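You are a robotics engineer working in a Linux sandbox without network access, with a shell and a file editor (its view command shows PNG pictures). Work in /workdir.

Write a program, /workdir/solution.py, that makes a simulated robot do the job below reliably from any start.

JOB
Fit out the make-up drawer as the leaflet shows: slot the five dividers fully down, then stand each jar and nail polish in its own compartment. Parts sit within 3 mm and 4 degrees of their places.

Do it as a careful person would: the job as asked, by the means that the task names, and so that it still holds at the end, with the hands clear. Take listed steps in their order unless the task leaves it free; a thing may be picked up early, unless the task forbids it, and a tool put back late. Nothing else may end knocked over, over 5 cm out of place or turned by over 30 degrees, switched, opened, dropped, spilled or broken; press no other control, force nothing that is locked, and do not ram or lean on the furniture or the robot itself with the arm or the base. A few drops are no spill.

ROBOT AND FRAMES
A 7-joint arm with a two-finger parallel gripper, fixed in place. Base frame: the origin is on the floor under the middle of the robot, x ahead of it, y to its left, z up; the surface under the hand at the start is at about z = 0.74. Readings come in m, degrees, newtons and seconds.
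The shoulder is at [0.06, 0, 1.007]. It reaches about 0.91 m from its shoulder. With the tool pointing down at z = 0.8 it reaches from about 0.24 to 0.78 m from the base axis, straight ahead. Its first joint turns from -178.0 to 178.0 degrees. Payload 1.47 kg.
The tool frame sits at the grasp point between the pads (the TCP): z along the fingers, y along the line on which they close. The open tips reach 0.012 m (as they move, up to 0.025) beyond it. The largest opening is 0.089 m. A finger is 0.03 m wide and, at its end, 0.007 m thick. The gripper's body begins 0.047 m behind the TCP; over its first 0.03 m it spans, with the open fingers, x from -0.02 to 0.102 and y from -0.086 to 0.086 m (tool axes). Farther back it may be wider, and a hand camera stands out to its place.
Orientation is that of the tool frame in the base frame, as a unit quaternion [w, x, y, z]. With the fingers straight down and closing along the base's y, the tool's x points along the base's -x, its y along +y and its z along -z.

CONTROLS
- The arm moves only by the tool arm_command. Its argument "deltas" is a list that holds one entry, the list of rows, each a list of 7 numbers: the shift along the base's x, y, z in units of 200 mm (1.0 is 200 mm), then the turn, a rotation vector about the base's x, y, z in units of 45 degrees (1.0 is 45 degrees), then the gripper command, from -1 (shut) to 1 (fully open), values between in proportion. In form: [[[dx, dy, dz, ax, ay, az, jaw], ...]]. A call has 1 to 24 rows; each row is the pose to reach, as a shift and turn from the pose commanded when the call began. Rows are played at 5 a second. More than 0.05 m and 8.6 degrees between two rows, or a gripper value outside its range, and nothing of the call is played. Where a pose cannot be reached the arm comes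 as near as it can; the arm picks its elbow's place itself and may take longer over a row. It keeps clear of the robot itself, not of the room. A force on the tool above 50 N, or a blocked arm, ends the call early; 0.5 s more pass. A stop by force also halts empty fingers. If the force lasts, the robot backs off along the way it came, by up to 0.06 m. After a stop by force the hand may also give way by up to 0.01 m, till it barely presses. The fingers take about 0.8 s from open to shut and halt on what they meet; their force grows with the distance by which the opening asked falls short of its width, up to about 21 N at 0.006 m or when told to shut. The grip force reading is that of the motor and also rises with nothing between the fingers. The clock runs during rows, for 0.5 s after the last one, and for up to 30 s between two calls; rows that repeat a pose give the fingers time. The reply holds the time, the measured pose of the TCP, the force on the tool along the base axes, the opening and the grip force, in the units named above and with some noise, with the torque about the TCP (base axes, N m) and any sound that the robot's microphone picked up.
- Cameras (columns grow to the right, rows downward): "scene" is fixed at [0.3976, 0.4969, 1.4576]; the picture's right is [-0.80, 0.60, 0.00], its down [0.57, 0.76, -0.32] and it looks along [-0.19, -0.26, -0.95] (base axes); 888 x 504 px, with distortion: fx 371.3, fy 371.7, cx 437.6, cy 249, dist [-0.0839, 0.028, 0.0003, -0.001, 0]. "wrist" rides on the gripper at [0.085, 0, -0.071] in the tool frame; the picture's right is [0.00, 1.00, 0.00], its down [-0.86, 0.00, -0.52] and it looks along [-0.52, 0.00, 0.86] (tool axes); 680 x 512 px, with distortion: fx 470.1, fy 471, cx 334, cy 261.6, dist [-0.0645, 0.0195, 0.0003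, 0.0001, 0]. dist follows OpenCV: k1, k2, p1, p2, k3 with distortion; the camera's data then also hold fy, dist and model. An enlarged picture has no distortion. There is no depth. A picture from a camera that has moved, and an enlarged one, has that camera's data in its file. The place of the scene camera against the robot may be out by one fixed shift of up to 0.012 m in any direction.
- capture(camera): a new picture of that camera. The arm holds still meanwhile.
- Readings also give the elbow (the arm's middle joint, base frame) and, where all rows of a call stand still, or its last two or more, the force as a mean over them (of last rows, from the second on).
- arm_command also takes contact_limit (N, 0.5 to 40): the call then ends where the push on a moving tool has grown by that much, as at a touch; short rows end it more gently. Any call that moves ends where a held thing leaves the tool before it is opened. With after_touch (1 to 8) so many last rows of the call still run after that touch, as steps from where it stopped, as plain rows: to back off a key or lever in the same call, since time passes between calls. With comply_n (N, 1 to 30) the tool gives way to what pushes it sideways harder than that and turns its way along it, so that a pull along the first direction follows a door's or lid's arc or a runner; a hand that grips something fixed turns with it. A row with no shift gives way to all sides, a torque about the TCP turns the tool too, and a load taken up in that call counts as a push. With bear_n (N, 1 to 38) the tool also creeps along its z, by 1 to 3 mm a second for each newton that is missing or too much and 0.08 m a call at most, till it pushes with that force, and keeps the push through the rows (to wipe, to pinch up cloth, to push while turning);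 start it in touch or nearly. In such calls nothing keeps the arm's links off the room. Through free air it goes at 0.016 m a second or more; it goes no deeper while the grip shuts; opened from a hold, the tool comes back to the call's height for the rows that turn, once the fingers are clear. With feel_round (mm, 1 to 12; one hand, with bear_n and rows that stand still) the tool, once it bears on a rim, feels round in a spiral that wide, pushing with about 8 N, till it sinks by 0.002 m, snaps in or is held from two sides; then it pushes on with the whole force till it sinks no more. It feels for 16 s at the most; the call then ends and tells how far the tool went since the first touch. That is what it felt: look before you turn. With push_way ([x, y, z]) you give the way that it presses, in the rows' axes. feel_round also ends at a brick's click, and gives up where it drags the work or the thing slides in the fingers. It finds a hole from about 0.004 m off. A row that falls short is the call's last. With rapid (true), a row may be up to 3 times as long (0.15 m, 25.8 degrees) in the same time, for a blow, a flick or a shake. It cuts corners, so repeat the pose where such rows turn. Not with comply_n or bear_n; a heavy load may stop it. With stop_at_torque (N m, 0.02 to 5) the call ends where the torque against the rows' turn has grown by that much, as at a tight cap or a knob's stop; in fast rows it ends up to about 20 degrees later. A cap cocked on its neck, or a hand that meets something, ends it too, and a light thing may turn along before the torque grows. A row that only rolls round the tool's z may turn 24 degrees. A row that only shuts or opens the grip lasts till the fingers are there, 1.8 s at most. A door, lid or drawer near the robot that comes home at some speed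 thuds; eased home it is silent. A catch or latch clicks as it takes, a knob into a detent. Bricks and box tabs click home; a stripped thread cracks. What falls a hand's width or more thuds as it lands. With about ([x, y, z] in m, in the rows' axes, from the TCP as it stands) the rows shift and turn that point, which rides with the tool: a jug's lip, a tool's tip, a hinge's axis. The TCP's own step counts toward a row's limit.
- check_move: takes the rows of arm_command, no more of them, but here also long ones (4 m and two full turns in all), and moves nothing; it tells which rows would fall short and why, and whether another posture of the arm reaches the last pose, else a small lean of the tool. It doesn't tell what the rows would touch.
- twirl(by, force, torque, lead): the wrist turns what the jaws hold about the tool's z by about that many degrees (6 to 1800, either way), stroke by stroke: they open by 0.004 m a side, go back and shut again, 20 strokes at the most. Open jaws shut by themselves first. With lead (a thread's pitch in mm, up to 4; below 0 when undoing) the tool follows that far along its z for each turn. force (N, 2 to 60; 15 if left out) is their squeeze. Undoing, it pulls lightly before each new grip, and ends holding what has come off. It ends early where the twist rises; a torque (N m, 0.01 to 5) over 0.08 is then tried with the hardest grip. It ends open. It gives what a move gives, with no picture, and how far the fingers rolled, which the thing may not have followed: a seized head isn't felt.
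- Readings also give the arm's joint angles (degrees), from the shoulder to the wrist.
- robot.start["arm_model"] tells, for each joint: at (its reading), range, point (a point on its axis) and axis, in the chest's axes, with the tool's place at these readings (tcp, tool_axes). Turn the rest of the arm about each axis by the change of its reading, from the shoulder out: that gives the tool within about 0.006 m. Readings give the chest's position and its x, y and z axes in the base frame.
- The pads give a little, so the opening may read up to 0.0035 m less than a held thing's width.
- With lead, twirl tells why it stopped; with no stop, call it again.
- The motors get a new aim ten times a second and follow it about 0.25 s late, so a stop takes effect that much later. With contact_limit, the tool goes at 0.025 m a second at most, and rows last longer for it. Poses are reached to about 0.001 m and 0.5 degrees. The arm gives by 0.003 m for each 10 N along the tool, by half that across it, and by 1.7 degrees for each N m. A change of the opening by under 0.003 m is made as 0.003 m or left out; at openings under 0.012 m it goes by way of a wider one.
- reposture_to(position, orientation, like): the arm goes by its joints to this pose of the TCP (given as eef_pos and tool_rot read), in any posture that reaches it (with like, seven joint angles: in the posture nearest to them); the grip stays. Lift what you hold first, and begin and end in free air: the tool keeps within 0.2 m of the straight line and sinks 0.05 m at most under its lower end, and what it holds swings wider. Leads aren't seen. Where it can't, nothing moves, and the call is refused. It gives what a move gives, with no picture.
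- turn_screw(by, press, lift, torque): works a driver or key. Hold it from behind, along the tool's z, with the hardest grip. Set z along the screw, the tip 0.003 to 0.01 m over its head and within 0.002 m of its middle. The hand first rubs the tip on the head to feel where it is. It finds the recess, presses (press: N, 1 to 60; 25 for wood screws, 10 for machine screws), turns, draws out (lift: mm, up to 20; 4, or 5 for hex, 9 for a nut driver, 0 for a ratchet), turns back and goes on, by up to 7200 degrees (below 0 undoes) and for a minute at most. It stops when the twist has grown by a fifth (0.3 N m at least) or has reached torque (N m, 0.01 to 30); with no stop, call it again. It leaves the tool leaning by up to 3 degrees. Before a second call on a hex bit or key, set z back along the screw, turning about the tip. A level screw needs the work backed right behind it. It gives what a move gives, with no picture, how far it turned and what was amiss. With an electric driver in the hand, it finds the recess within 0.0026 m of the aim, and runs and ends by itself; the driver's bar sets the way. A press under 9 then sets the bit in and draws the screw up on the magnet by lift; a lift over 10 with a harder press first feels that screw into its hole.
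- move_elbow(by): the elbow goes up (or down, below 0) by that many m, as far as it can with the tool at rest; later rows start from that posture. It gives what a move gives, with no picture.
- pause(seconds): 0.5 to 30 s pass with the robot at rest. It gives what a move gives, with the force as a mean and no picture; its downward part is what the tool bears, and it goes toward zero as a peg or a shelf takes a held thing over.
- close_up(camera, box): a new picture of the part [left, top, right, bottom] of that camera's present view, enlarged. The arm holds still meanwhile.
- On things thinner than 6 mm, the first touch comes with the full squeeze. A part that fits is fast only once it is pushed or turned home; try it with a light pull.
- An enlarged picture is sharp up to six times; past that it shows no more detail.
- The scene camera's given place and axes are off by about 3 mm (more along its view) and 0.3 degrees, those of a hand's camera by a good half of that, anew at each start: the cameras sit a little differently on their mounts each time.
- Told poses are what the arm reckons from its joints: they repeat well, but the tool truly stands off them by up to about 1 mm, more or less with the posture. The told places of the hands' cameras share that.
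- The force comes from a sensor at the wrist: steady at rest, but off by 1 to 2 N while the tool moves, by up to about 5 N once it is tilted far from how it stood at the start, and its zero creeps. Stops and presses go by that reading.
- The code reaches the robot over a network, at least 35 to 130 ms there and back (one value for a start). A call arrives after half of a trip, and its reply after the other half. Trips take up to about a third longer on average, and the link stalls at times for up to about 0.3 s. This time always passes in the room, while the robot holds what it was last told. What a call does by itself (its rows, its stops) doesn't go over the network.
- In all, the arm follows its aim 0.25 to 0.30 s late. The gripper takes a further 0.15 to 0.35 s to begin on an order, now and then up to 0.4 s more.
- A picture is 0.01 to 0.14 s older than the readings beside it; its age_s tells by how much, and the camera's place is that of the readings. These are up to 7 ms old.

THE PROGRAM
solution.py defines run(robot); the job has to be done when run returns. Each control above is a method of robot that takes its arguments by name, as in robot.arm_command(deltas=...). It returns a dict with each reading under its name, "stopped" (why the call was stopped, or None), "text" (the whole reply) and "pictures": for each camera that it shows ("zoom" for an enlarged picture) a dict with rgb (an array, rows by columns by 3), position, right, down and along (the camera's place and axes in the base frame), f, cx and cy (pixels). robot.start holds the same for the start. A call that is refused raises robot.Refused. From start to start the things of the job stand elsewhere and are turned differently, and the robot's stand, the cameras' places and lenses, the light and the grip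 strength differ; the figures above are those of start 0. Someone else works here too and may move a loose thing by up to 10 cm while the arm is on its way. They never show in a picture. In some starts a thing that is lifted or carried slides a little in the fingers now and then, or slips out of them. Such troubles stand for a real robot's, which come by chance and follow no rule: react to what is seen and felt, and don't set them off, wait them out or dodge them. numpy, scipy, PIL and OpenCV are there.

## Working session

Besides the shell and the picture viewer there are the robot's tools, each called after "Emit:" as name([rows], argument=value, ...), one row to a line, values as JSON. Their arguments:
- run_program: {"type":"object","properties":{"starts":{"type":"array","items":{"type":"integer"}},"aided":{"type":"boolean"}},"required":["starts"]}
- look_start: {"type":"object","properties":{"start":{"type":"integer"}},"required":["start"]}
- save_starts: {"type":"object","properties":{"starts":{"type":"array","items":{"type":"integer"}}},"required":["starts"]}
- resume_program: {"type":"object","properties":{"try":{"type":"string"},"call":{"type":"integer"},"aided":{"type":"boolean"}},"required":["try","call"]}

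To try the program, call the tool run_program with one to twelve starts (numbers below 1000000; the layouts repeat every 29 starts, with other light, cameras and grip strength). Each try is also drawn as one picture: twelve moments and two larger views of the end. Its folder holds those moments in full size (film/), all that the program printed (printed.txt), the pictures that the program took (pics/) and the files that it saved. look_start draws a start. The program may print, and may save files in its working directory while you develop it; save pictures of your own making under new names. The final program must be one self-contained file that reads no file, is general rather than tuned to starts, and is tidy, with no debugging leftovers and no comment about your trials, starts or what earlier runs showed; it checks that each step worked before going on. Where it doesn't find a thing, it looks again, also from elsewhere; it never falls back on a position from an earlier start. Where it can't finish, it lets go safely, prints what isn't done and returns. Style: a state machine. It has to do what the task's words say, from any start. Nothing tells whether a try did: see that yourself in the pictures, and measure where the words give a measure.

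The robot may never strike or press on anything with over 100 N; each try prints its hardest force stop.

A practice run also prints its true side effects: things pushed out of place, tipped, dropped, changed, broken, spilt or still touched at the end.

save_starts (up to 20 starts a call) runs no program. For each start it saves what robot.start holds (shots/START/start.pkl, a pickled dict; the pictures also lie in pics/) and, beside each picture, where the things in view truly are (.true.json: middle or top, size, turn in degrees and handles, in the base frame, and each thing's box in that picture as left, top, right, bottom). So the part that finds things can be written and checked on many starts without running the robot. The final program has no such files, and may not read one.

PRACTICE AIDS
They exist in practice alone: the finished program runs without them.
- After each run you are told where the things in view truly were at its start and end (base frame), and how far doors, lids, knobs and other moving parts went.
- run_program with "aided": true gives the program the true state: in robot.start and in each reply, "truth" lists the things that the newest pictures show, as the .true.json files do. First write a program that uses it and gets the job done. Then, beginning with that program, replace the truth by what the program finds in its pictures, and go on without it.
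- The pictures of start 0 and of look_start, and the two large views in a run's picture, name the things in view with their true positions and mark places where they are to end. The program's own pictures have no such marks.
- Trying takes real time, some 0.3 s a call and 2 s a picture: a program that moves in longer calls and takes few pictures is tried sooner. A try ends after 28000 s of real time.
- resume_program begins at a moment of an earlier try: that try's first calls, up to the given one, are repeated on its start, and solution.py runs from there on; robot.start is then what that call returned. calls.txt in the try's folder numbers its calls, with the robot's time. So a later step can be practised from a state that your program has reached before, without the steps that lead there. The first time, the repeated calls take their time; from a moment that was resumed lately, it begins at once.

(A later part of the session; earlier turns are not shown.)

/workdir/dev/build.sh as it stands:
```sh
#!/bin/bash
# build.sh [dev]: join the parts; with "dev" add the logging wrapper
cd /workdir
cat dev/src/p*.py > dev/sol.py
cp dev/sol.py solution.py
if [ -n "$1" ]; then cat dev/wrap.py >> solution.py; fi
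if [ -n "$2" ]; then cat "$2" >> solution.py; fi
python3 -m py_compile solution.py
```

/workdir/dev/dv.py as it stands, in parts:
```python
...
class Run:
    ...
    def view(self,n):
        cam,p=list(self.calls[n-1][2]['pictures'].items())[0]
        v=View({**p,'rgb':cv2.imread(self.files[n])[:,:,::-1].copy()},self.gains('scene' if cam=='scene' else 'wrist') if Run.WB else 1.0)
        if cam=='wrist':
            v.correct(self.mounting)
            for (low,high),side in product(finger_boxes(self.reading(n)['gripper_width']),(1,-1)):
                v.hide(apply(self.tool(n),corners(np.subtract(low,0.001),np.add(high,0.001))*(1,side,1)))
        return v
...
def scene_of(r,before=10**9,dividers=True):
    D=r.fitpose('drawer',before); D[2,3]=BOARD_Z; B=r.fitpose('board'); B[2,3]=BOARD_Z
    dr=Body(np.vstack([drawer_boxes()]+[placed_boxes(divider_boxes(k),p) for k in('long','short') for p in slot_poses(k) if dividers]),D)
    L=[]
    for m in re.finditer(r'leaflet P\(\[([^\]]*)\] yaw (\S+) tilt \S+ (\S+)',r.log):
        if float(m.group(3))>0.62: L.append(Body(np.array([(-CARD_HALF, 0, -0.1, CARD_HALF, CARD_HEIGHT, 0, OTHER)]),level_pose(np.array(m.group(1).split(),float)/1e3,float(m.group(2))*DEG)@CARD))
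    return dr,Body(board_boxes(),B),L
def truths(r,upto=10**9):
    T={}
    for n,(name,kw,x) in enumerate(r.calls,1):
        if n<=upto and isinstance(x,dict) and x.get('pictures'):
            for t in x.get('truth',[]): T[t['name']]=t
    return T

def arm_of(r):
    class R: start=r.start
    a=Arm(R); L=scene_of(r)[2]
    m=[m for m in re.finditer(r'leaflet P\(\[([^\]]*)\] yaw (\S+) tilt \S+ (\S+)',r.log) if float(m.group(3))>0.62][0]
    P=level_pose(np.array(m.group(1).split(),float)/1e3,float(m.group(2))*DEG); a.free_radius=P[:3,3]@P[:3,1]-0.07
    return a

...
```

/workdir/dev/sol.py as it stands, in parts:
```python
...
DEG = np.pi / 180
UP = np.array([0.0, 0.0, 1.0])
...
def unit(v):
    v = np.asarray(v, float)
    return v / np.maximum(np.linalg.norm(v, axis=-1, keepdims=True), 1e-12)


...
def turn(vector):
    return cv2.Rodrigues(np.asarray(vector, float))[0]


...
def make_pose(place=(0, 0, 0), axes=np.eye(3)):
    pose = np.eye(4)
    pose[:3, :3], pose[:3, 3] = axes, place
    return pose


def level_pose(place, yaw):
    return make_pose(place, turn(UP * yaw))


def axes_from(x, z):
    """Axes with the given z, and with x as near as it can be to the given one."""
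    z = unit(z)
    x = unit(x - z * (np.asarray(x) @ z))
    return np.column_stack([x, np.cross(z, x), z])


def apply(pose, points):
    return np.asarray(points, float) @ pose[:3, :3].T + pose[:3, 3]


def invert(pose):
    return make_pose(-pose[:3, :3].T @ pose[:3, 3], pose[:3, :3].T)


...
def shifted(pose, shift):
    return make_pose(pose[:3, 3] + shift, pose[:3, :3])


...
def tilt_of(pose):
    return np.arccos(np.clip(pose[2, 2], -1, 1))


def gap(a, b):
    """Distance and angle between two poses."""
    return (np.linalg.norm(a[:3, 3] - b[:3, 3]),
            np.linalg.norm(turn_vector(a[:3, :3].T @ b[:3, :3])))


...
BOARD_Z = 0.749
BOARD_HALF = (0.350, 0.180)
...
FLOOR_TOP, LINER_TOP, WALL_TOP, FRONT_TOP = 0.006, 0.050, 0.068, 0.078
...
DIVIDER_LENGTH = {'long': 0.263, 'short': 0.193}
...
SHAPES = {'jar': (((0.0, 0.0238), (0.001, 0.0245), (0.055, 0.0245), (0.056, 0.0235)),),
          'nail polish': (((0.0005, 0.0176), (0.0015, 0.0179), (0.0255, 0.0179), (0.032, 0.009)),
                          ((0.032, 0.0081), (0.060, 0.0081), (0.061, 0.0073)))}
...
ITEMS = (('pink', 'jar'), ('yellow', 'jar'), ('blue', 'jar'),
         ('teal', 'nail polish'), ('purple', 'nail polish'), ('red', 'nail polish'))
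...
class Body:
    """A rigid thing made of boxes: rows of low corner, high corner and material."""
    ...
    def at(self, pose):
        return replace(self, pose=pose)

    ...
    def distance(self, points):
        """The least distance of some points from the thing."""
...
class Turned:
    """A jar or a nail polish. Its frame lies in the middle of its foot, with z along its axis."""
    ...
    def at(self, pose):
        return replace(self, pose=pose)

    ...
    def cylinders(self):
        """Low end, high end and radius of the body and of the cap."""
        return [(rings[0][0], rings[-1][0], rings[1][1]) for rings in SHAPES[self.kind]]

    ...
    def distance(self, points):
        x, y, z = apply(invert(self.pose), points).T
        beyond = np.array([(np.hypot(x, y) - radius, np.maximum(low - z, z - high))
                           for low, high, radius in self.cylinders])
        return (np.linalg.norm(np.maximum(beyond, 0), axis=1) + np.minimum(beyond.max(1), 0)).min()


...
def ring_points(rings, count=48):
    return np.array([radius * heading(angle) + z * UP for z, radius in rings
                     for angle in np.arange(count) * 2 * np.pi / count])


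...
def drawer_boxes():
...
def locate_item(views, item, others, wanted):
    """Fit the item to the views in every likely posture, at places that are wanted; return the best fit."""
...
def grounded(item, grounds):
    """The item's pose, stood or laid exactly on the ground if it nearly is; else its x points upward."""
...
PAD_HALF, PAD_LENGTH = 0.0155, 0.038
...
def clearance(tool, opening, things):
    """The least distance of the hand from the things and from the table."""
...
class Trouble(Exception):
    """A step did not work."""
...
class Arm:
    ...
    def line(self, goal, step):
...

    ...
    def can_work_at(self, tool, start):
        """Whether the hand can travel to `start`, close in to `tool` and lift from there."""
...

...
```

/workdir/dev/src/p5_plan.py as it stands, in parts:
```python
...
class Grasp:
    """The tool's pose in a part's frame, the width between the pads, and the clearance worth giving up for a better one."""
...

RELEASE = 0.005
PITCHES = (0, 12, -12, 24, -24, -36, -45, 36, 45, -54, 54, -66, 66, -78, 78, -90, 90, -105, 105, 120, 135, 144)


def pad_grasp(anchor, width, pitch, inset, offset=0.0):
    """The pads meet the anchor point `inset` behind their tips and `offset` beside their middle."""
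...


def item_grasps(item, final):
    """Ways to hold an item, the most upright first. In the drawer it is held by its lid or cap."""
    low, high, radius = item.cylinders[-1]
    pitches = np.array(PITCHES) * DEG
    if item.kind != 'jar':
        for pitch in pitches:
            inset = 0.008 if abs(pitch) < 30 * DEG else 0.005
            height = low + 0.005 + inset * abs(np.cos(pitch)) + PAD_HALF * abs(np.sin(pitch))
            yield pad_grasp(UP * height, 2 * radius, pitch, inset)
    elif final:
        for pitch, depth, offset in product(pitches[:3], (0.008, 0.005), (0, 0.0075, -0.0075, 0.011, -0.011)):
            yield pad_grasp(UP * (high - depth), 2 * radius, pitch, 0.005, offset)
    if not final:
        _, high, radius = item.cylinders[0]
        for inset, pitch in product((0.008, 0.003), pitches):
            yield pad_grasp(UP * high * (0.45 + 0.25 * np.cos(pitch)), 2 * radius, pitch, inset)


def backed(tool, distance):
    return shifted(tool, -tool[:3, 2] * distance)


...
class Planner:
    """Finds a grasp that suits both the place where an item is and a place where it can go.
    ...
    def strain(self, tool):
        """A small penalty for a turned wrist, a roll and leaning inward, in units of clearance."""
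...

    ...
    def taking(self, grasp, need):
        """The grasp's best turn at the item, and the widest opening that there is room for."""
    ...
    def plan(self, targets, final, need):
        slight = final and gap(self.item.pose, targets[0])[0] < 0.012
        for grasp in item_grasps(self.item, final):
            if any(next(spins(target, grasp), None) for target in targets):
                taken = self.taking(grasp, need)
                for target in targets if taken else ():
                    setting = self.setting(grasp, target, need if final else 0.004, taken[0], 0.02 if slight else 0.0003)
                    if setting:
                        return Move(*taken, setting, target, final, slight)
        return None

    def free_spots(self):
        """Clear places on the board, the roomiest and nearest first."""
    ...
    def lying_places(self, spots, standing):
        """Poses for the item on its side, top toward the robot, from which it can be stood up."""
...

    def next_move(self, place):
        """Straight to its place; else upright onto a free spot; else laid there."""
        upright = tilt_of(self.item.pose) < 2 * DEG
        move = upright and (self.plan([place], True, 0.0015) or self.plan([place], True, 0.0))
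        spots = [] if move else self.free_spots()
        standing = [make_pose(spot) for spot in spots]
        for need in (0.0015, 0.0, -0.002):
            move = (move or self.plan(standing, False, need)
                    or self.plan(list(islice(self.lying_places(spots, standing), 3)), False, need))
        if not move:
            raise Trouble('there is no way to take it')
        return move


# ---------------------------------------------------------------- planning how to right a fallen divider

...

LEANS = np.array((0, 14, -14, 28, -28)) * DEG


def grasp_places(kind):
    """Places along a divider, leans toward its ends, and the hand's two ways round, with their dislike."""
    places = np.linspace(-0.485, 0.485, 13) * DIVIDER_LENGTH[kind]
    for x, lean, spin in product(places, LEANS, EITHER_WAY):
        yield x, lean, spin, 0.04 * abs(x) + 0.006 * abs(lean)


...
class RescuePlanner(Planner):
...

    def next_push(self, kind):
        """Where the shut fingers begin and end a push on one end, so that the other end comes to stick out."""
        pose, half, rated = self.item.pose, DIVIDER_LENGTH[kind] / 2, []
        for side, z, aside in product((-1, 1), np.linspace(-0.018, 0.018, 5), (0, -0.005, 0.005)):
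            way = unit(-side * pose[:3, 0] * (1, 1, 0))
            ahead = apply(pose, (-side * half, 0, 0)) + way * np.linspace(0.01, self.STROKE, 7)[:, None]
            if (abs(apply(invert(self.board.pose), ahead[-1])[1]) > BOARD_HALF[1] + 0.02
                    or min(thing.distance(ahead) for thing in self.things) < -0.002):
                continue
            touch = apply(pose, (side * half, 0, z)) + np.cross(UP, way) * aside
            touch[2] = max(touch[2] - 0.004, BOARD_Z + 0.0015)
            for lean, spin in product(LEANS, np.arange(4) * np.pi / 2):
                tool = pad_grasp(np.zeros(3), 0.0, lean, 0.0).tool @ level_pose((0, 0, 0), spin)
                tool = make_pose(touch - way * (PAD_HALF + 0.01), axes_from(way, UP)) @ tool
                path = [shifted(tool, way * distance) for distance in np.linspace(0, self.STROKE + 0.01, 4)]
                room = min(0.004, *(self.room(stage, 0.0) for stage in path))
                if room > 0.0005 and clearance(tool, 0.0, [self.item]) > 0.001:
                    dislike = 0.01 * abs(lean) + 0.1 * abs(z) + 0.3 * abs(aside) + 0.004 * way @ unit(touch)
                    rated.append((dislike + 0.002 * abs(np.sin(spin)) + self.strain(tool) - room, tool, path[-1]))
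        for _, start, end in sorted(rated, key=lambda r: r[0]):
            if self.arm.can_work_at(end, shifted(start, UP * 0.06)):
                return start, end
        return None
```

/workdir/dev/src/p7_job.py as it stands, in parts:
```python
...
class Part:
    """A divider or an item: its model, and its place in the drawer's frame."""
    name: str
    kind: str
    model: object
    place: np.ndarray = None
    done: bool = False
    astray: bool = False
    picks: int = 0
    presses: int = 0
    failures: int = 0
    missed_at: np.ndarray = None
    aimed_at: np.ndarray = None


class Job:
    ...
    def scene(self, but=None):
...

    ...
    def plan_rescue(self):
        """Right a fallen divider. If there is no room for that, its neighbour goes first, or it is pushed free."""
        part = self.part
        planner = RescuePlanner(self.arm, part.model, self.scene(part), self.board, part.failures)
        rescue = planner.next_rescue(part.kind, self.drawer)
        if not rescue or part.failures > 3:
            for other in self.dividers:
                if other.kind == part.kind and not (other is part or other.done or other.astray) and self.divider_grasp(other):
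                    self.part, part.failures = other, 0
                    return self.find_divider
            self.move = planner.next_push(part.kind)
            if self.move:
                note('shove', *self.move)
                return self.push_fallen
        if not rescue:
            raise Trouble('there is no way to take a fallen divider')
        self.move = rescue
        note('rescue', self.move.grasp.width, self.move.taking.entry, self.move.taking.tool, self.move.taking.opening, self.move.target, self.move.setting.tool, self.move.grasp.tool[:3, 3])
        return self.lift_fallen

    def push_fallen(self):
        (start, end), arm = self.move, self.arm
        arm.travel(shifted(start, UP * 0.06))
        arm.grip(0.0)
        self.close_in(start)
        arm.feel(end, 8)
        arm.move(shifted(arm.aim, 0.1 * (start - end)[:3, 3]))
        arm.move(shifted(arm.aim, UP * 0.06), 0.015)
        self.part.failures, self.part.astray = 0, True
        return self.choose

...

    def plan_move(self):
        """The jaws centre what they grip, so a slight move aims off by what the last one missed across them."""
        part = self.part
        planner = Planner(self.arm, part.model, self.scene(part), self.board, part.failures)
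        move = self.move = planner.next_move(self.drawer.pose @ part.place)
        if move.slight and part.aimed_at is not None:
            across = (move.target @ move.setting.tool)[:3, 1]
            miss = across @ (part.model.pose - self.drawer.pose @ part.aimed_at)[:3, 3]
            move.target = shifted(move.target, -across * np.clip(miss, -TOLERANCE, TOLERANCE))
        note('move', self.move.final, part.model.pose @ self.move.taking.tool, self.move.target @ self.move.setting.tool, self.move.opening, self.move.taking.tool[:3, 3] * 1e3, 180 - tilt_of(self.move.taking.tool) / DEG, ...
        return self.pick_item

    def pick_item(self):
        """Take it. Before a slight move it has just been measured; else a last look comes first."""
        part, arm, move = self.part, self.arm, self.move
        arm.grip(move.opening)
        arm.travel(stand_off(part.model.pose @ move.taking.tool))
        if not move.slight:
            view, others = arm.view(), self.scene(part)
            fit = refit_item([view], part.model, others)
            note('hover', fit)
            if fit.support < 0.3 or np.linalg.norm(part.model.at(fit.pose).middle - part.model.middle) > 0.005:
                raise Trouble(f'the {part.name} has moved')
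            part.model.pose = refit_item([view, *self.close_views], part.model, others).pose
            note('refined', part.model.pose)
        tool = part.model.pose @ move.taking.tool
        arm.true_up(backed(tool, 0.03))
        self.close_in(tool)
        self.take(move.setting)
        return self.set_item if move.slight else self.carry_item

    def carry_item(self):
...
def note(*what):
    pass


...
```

```bash
cd /workdir; python3 - <<'E'
p='dev/src/p5_plan.py'
s=open(p).read()
s=s.replace('''            yield pad_grasp(UP * high * (0.45 + 0.25 * np.cos(pitch)), 2 * radius, pitch, inset)
''','''            yield pad_grasp(UP * high * (0.45 + 0.25 * np.cos(pitch)), 2 * radius, pitch, inset)
        _, length, radius = item.cylinders[-1]
        for depth in (radius + 0.004, 0.012, 0.007, 0.004):
            end_to_end = pad_grasp(UP * (radius - depth), length, 0.0, 0.0)
            yield Grasp(make_pose(UP * length / 2, turn((np.pi / 2, 0, 0))) @ end_to_end.tool, length)
''')
s=s.replace('''RELEASE = 0.005
''','''RELEASE = 0.005
LEANS = np.array((0, 14, -14, 28, -28)) * DEG
''')
s=s.replace('''LEANS = np.array((0, 14, -14, 28, -28)) * DEG


def grasp_places''','''def grasp_places''')
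s=s.replace('''        for grasp in item_grasps(self.item, final):
            if any(''','''        grasps = list(item_grasps(self.item, final))
        shuffle = self.whims.random(len(grasps)) * (0 if final else 3 * self.boldness)
        for grasp in (grasps[k] for k in np.argsort(np.arange(len(grasps)) + shuffle)):
            if any(''')
old=s[s.index("    def next_move(self, place):"):s.index("# ---------------------------------------------------------------- planning how to right")]
new='''    def next_move(self, place, needs):
        """Straight to its place; else upright onto a free spot; else laid there."""
        upright = tilt_of(self.item.pose) < 2 * DEG
        move = upright and (self.plan([place], True, 0.0015) or self.plan([place], True, 0.0))
        spots = [] if move else self.free_spots()
        standing = [make_pose(spot) for spot in spots]
        for need in needs:
            move = (move or self.plan(standing, False, need)
                    or self.plan(list(islice(self.lying_places(spots, standing), 3)), False, need))
        return move

    def push(self, touches, stroke):
        """Where the shut fingers begin and end the best of some pushes (point, direction, dislike)."""
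        rated = []
        for (touch, way, dislike), lean, spin in product(touches, LEANS, np.arange(4) * np.pi / 2):
            tool = pad_grasp(np.zeros(3), 0.0, lean, 0.0).tool @ level_pose((0, 0, 0), spin)
            run_up = 0.008 + (PAD_HALF if abs(np.cos(spin)) > 0.5 else 0.009)
            tool = make_pose(touch - way * run_up, axes_from(way, UP)) @ tool
            path = [shifted(tool, way * distance) for distance in np.linspace(0, stroke + 0.008, 4)]
            room = min(0.004, *(self.room(stage, 0.0) for stage in path))
            if room > 0.0005 and clearance(tool, 0.0, [self.item]) > 0.001:
                dislike += 0.01 * abs(lean) + 0.002 * abs(np.sin(spin)) + self.strain(tool) - room
                rated.append((dislike, tool, path[-1]))
        for _, start, end in sorted(rated, key=lambda r: r[0]):
            if self.arm.can_work_at(end, shifted(start, UP * 0.06)):
                return start, end
        return None

    def righting_push(self):
        """A push on the top of a leaning item toward its foot, which tips it up."""
        if not 20 * DEG < tilt_of(self.item.pose) < 75 * DEG:
            return None
        top, way = apply(self.item.pose, UP * self.item.cylinders[-1][1]), unit(-self.item.pose[:3, 2] * (1, 1, 0))
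        return self.push([(top + UP * z + np.cross(UP, way) * aside, turn(UP * swing) @ way,
                           z + 0.3 * abs(aside) + 0.01 * abs(swing))
                          for z, aside, swing in product((-0.005, -0.002, 0.001), (0, -0.007, 0.007), LEANS)], 0.025)


'''
s=s.replace(old,new)
old=s[s.index("    def next_push(self, kind):"):]
new='''    def freeing_push(self, kind):
        """A push on one end, so that the other end comes to stick out."""
        pose, half, touches = self.item.pose, DIVIDER_LENGTH[kind] / 2, []
        for side, z, aside in product((-1, 1), np.linspace(-0.018, 0.018, 5), (0, -0.005, 0.005)):
            way = unit(-side * pose[:3, 0] * (1, 1, 0))
            ahead = apply(pose, (-side * half, 0, 0)) + way * np.linspace(0.01, self.STROKE, 7)[:, None]
            if (abs(apply(invert(self.board.pose), ahead[-1])[1]) < BOARD_HALF[1] + 0.02
                    and min(thing.distance(ahead) for thing in self.things) > -0.002):
                touch = apply(pose, (side * half, 0, z)) + np.cross(UP, way) * aside
                touch[2] = max(touch[2] - 0.004, BOARD_Z + 0.0015)
                touches.append((touch, way, 0.1 * abs(z) + 0.3 * abs(aside) + 0.004 * way @ unit(touch)))
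        return self.push(touches, self.STROKE)
'''
s=s.replace(old,new)
open(p,'w').write(s)

p='dev/src/p7_job.py'
s=open(p).read()
s=s.replace("planner.next_push(part.kind)","planner.freeing_push(part.kind)")
old=s[s.index("    def plan_move(self):"):s.index("        if move.slight and part.aimed_at")]
new='''    def plan_move(self):
        """Choose a grasp and a target. Where no grasp has room, a push or a tight squeeze is tried."""
        part, place = self.part, self.drawer.pose @ self.part.place
        planner = Planner(self.arm, part.model, self.scene(part), self.board, part.failures)
        move = planner.next_move(place, (0.0015, 0.0))
        if not move and part.pushes < 3:
            self.move = planner.righting_push()
            if self.move:
                note('shove', *self.move)
                return self.push_fallen
        move = self.move = move or planner.next_move(place, (-0.002,))
        if not move:
            raise Trouble(f'there is no way to take the {part.name}')
        # The jaws centre what they grip, so a slight move aims off by what the last one missed across them.
'''
s=s.replace(old,new)
s=s.replace("    presses: int = 0\n","    presses: int = 0\n    pushes: int = 0\n")
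s=s.replace("""        (start, end), arm = self.move, self.arm
""","""        (start, end), arm = self.move, self.arm
        self.part.pushes += 1
""")
s=s.replace("return self.set_item if move.slight else self.carry_item\n","""return self.set_item if move.slight else self.leave_edge

    def leave_edge(self):
        \"\"\"Bring it in from the table's front edge, as far as the way is clear, before it is lifted high.\"\"\"
        part, arm = self.part, self.arm
        x, y, _ = apply(invert(self.board.pose), part.model.middle)
        if y < -0.11:
            inward = self.board.pose[:3, :3] @ (np.clip(x, -0.3, 0.3) - x, -0.07 - y, 0.01)
            others, goal = [thing for thing in self.scene(part) if thing is not self.board], arm.aim
            for tool in arm.line(shifted(arm.aim, inward), 0.01):
                skin = apply(tool @ self.hold, ring_points(sum(SHAPES[part.kind], ())))
                room = min(clearance(tool, arm.opening, others), *(thing.distance(skin) for thing in others))
                if room < 0.012 or not arm.can_work_at(tool, tool):
                    break
                goal = tool
            note('inward', gap(goal, arm.aim)[0])
            arm.move(goal)
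        return self.carry_item
""")
open(p,'w').write(s)
E
dev/build.sh dev; cat > /tmp/q7.py <<'E'
import sys,time; sys.path.insert(0,'/workdir/dev')
from dv import *
def case(d,name,n):
    r=Run('runs/'+d); arm=arm_of(r); dr,B,L=scene_of(r,n)
    # models from the log: last locate of each item before n, or its place
    things=[dr,B]+L; me=None
    T=truths(r,n)
    for c,k in ITEMS:
        nm=c+' '+k
        ms=[m for m in re.finditer(r'\[(\d+)\] (locate|placed) %s Fit'%nm,r.log) if int(m.group(1))<=n]
        m=ms[-1]; kk=int(m.group(1))
        if m.group(2)=='placed' or not T[nm].get('tilt'):
            it=Turned(c,k,make_pose(np.array(T[nm]['centre'])-UP*(0.028 if k=='jar' else 0.0305)))
        else:
            ns=[x for x in r.files if x<=kk][-3:]; views=[r.view(x) for x in ns]
            it=Turned(c,k,None); f=locate_item(views,it,[dr,B],lambda s: np.linalg.norm(s-T[nm]['centre'])<0.05)
            if f.pose is None: continue
            it.pose=grounded(it.at(f.pose),[Body(drawer_boxes(),dr.pose),B])
        if c==name: me=it
        else: things.append(it)
    P=Planner(arm,me,things,B,2); t=time.time()
    mv=P.next_move(dr.pose@make_pose((0.0325,-0.0635,FLOOR_TOP)),(0.0015,0.0))
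    print(d,name,'tilt %.0f'%(tilt_of(me.pose)/DEG),'move',mv and (mv.taking.width,mv.opening,round(tilt_of(me.pose@mv.taking.tool)/DEG),round(tilt_of(mv.target)/DEG)),'%.1fs'%(time.time()-t)); t=time.time()
    if not mv:
        p=P.righting_push(); print('   push',p and [(apply(invert(dr.pose),q[:3,3])*1e3).round(1).tolist()+[round(tilt_of(q)/DEG)] for q in p],'%.1fs'%(time.time()-t))
for a in [('023_start347','red',592),('024_start4','blue',636),('024_start13','pink',563),('024_start13','blue',639),('024_start13','purple',831),('024_start13','red',738),('024_start1','yellow',580),('024_start1','teal',637)]:
    case(*a)
E
python3 /tmp/q7.py
```

```text
023_start347 red tilt 59 move None 6.5s
   push [[116.3, -41.4, 75.8, 152], [116.1, -8.4, 75.8, 152]] 8.8s
024_start4 blue tilt 90 move None 7.5s
   push None 0.0s
024_start13 pink tilt 90 move (0.056, 0.078, 165, 90) 3.9s
024_start13 blue tilt 90 move (0.056, 0.068, 128, 90) 3.9s
024_start13 purple tilt 46 move None 14.0s
   push None 5.7s
024_start13 red tilt 63 move (0.0162, 0.0382, 129, 0) 0.1s
024_start1 yellow tilt 80 move None 8.3s
   push None 0.0s
024_start1 teal tilt 113 move (0.061, 0.08299999999999999, 143, 90) 8.4s
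```

```bash
cd /workdir; ls; ls dev dev/src; wc -l dev/src/*; cat dev/build.sh
```

```text
__pycache__
dev
pics
runs
shots
solution.py
start0
dev:
a1.py
a2.py
a3.py
a4.py
a5.py
a6.py
a7.py
a8.py
b1.py
b10.py
b11.py
b2.py
b3.py
b4.py
b5.py
b6.py
b7.py
b8.py
b9.py
build.sh
c1.py
c2.py
c3.py
c4.py
c5.py
c6.py
c7.py
c8.py
cases.py
crop.py
d1.py
d2.py
d3.py
data.py
dv.py
e1.py
e2.py
e3.py
e4.py
e5.py
e6.py
ev.py
kin0.py
lg.sh
li.py
lib0.py
lr.sh
m0.png
m1.png
m2.png
m3.png
m4.png
meas.py
mont.py
rect.py
sol.py
src
src_old
src_old2
src_old3
src_old4
src_old5
src_old6
t1.py
t2.py
t3.py
t4.py
t5.py
t6.py
vis0.py
wrap.py
x1.py
x2.py
x3.py
x4.py
x5.py
xb.sh
xdrop.py
xitem.py

dev/src:
p1_base.py
p2_vision.py
p3_find.py
p4_arm.py
p5_plan.py
p6_slot.py
p7_job.py
   267 dev/src/p1_base.py
   387 dev/src/p2_vision.py
   244 dev/src/p3_find.py
   289 dev/src/p4_arm.py
   338 dev/src/p5_plan.py
    82 dev/src/p6_slot.py
   642 dev/src/p7_job.py
  2249 total
#!/bin/bash
# build.sh [dev]: join the parts; with "dev" add the logging wrapper
cd /workdir
cat dev/src/p*.py > dev/sol.py
cp dev/sol.py solution.py
if [ -n "$1" ]; then cat dev/wrap.py >> solution.py; fi
if [ -n "$2" ]; then cat "$2" >> solution.py; fi
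python3 -m py_compile solution.py
```

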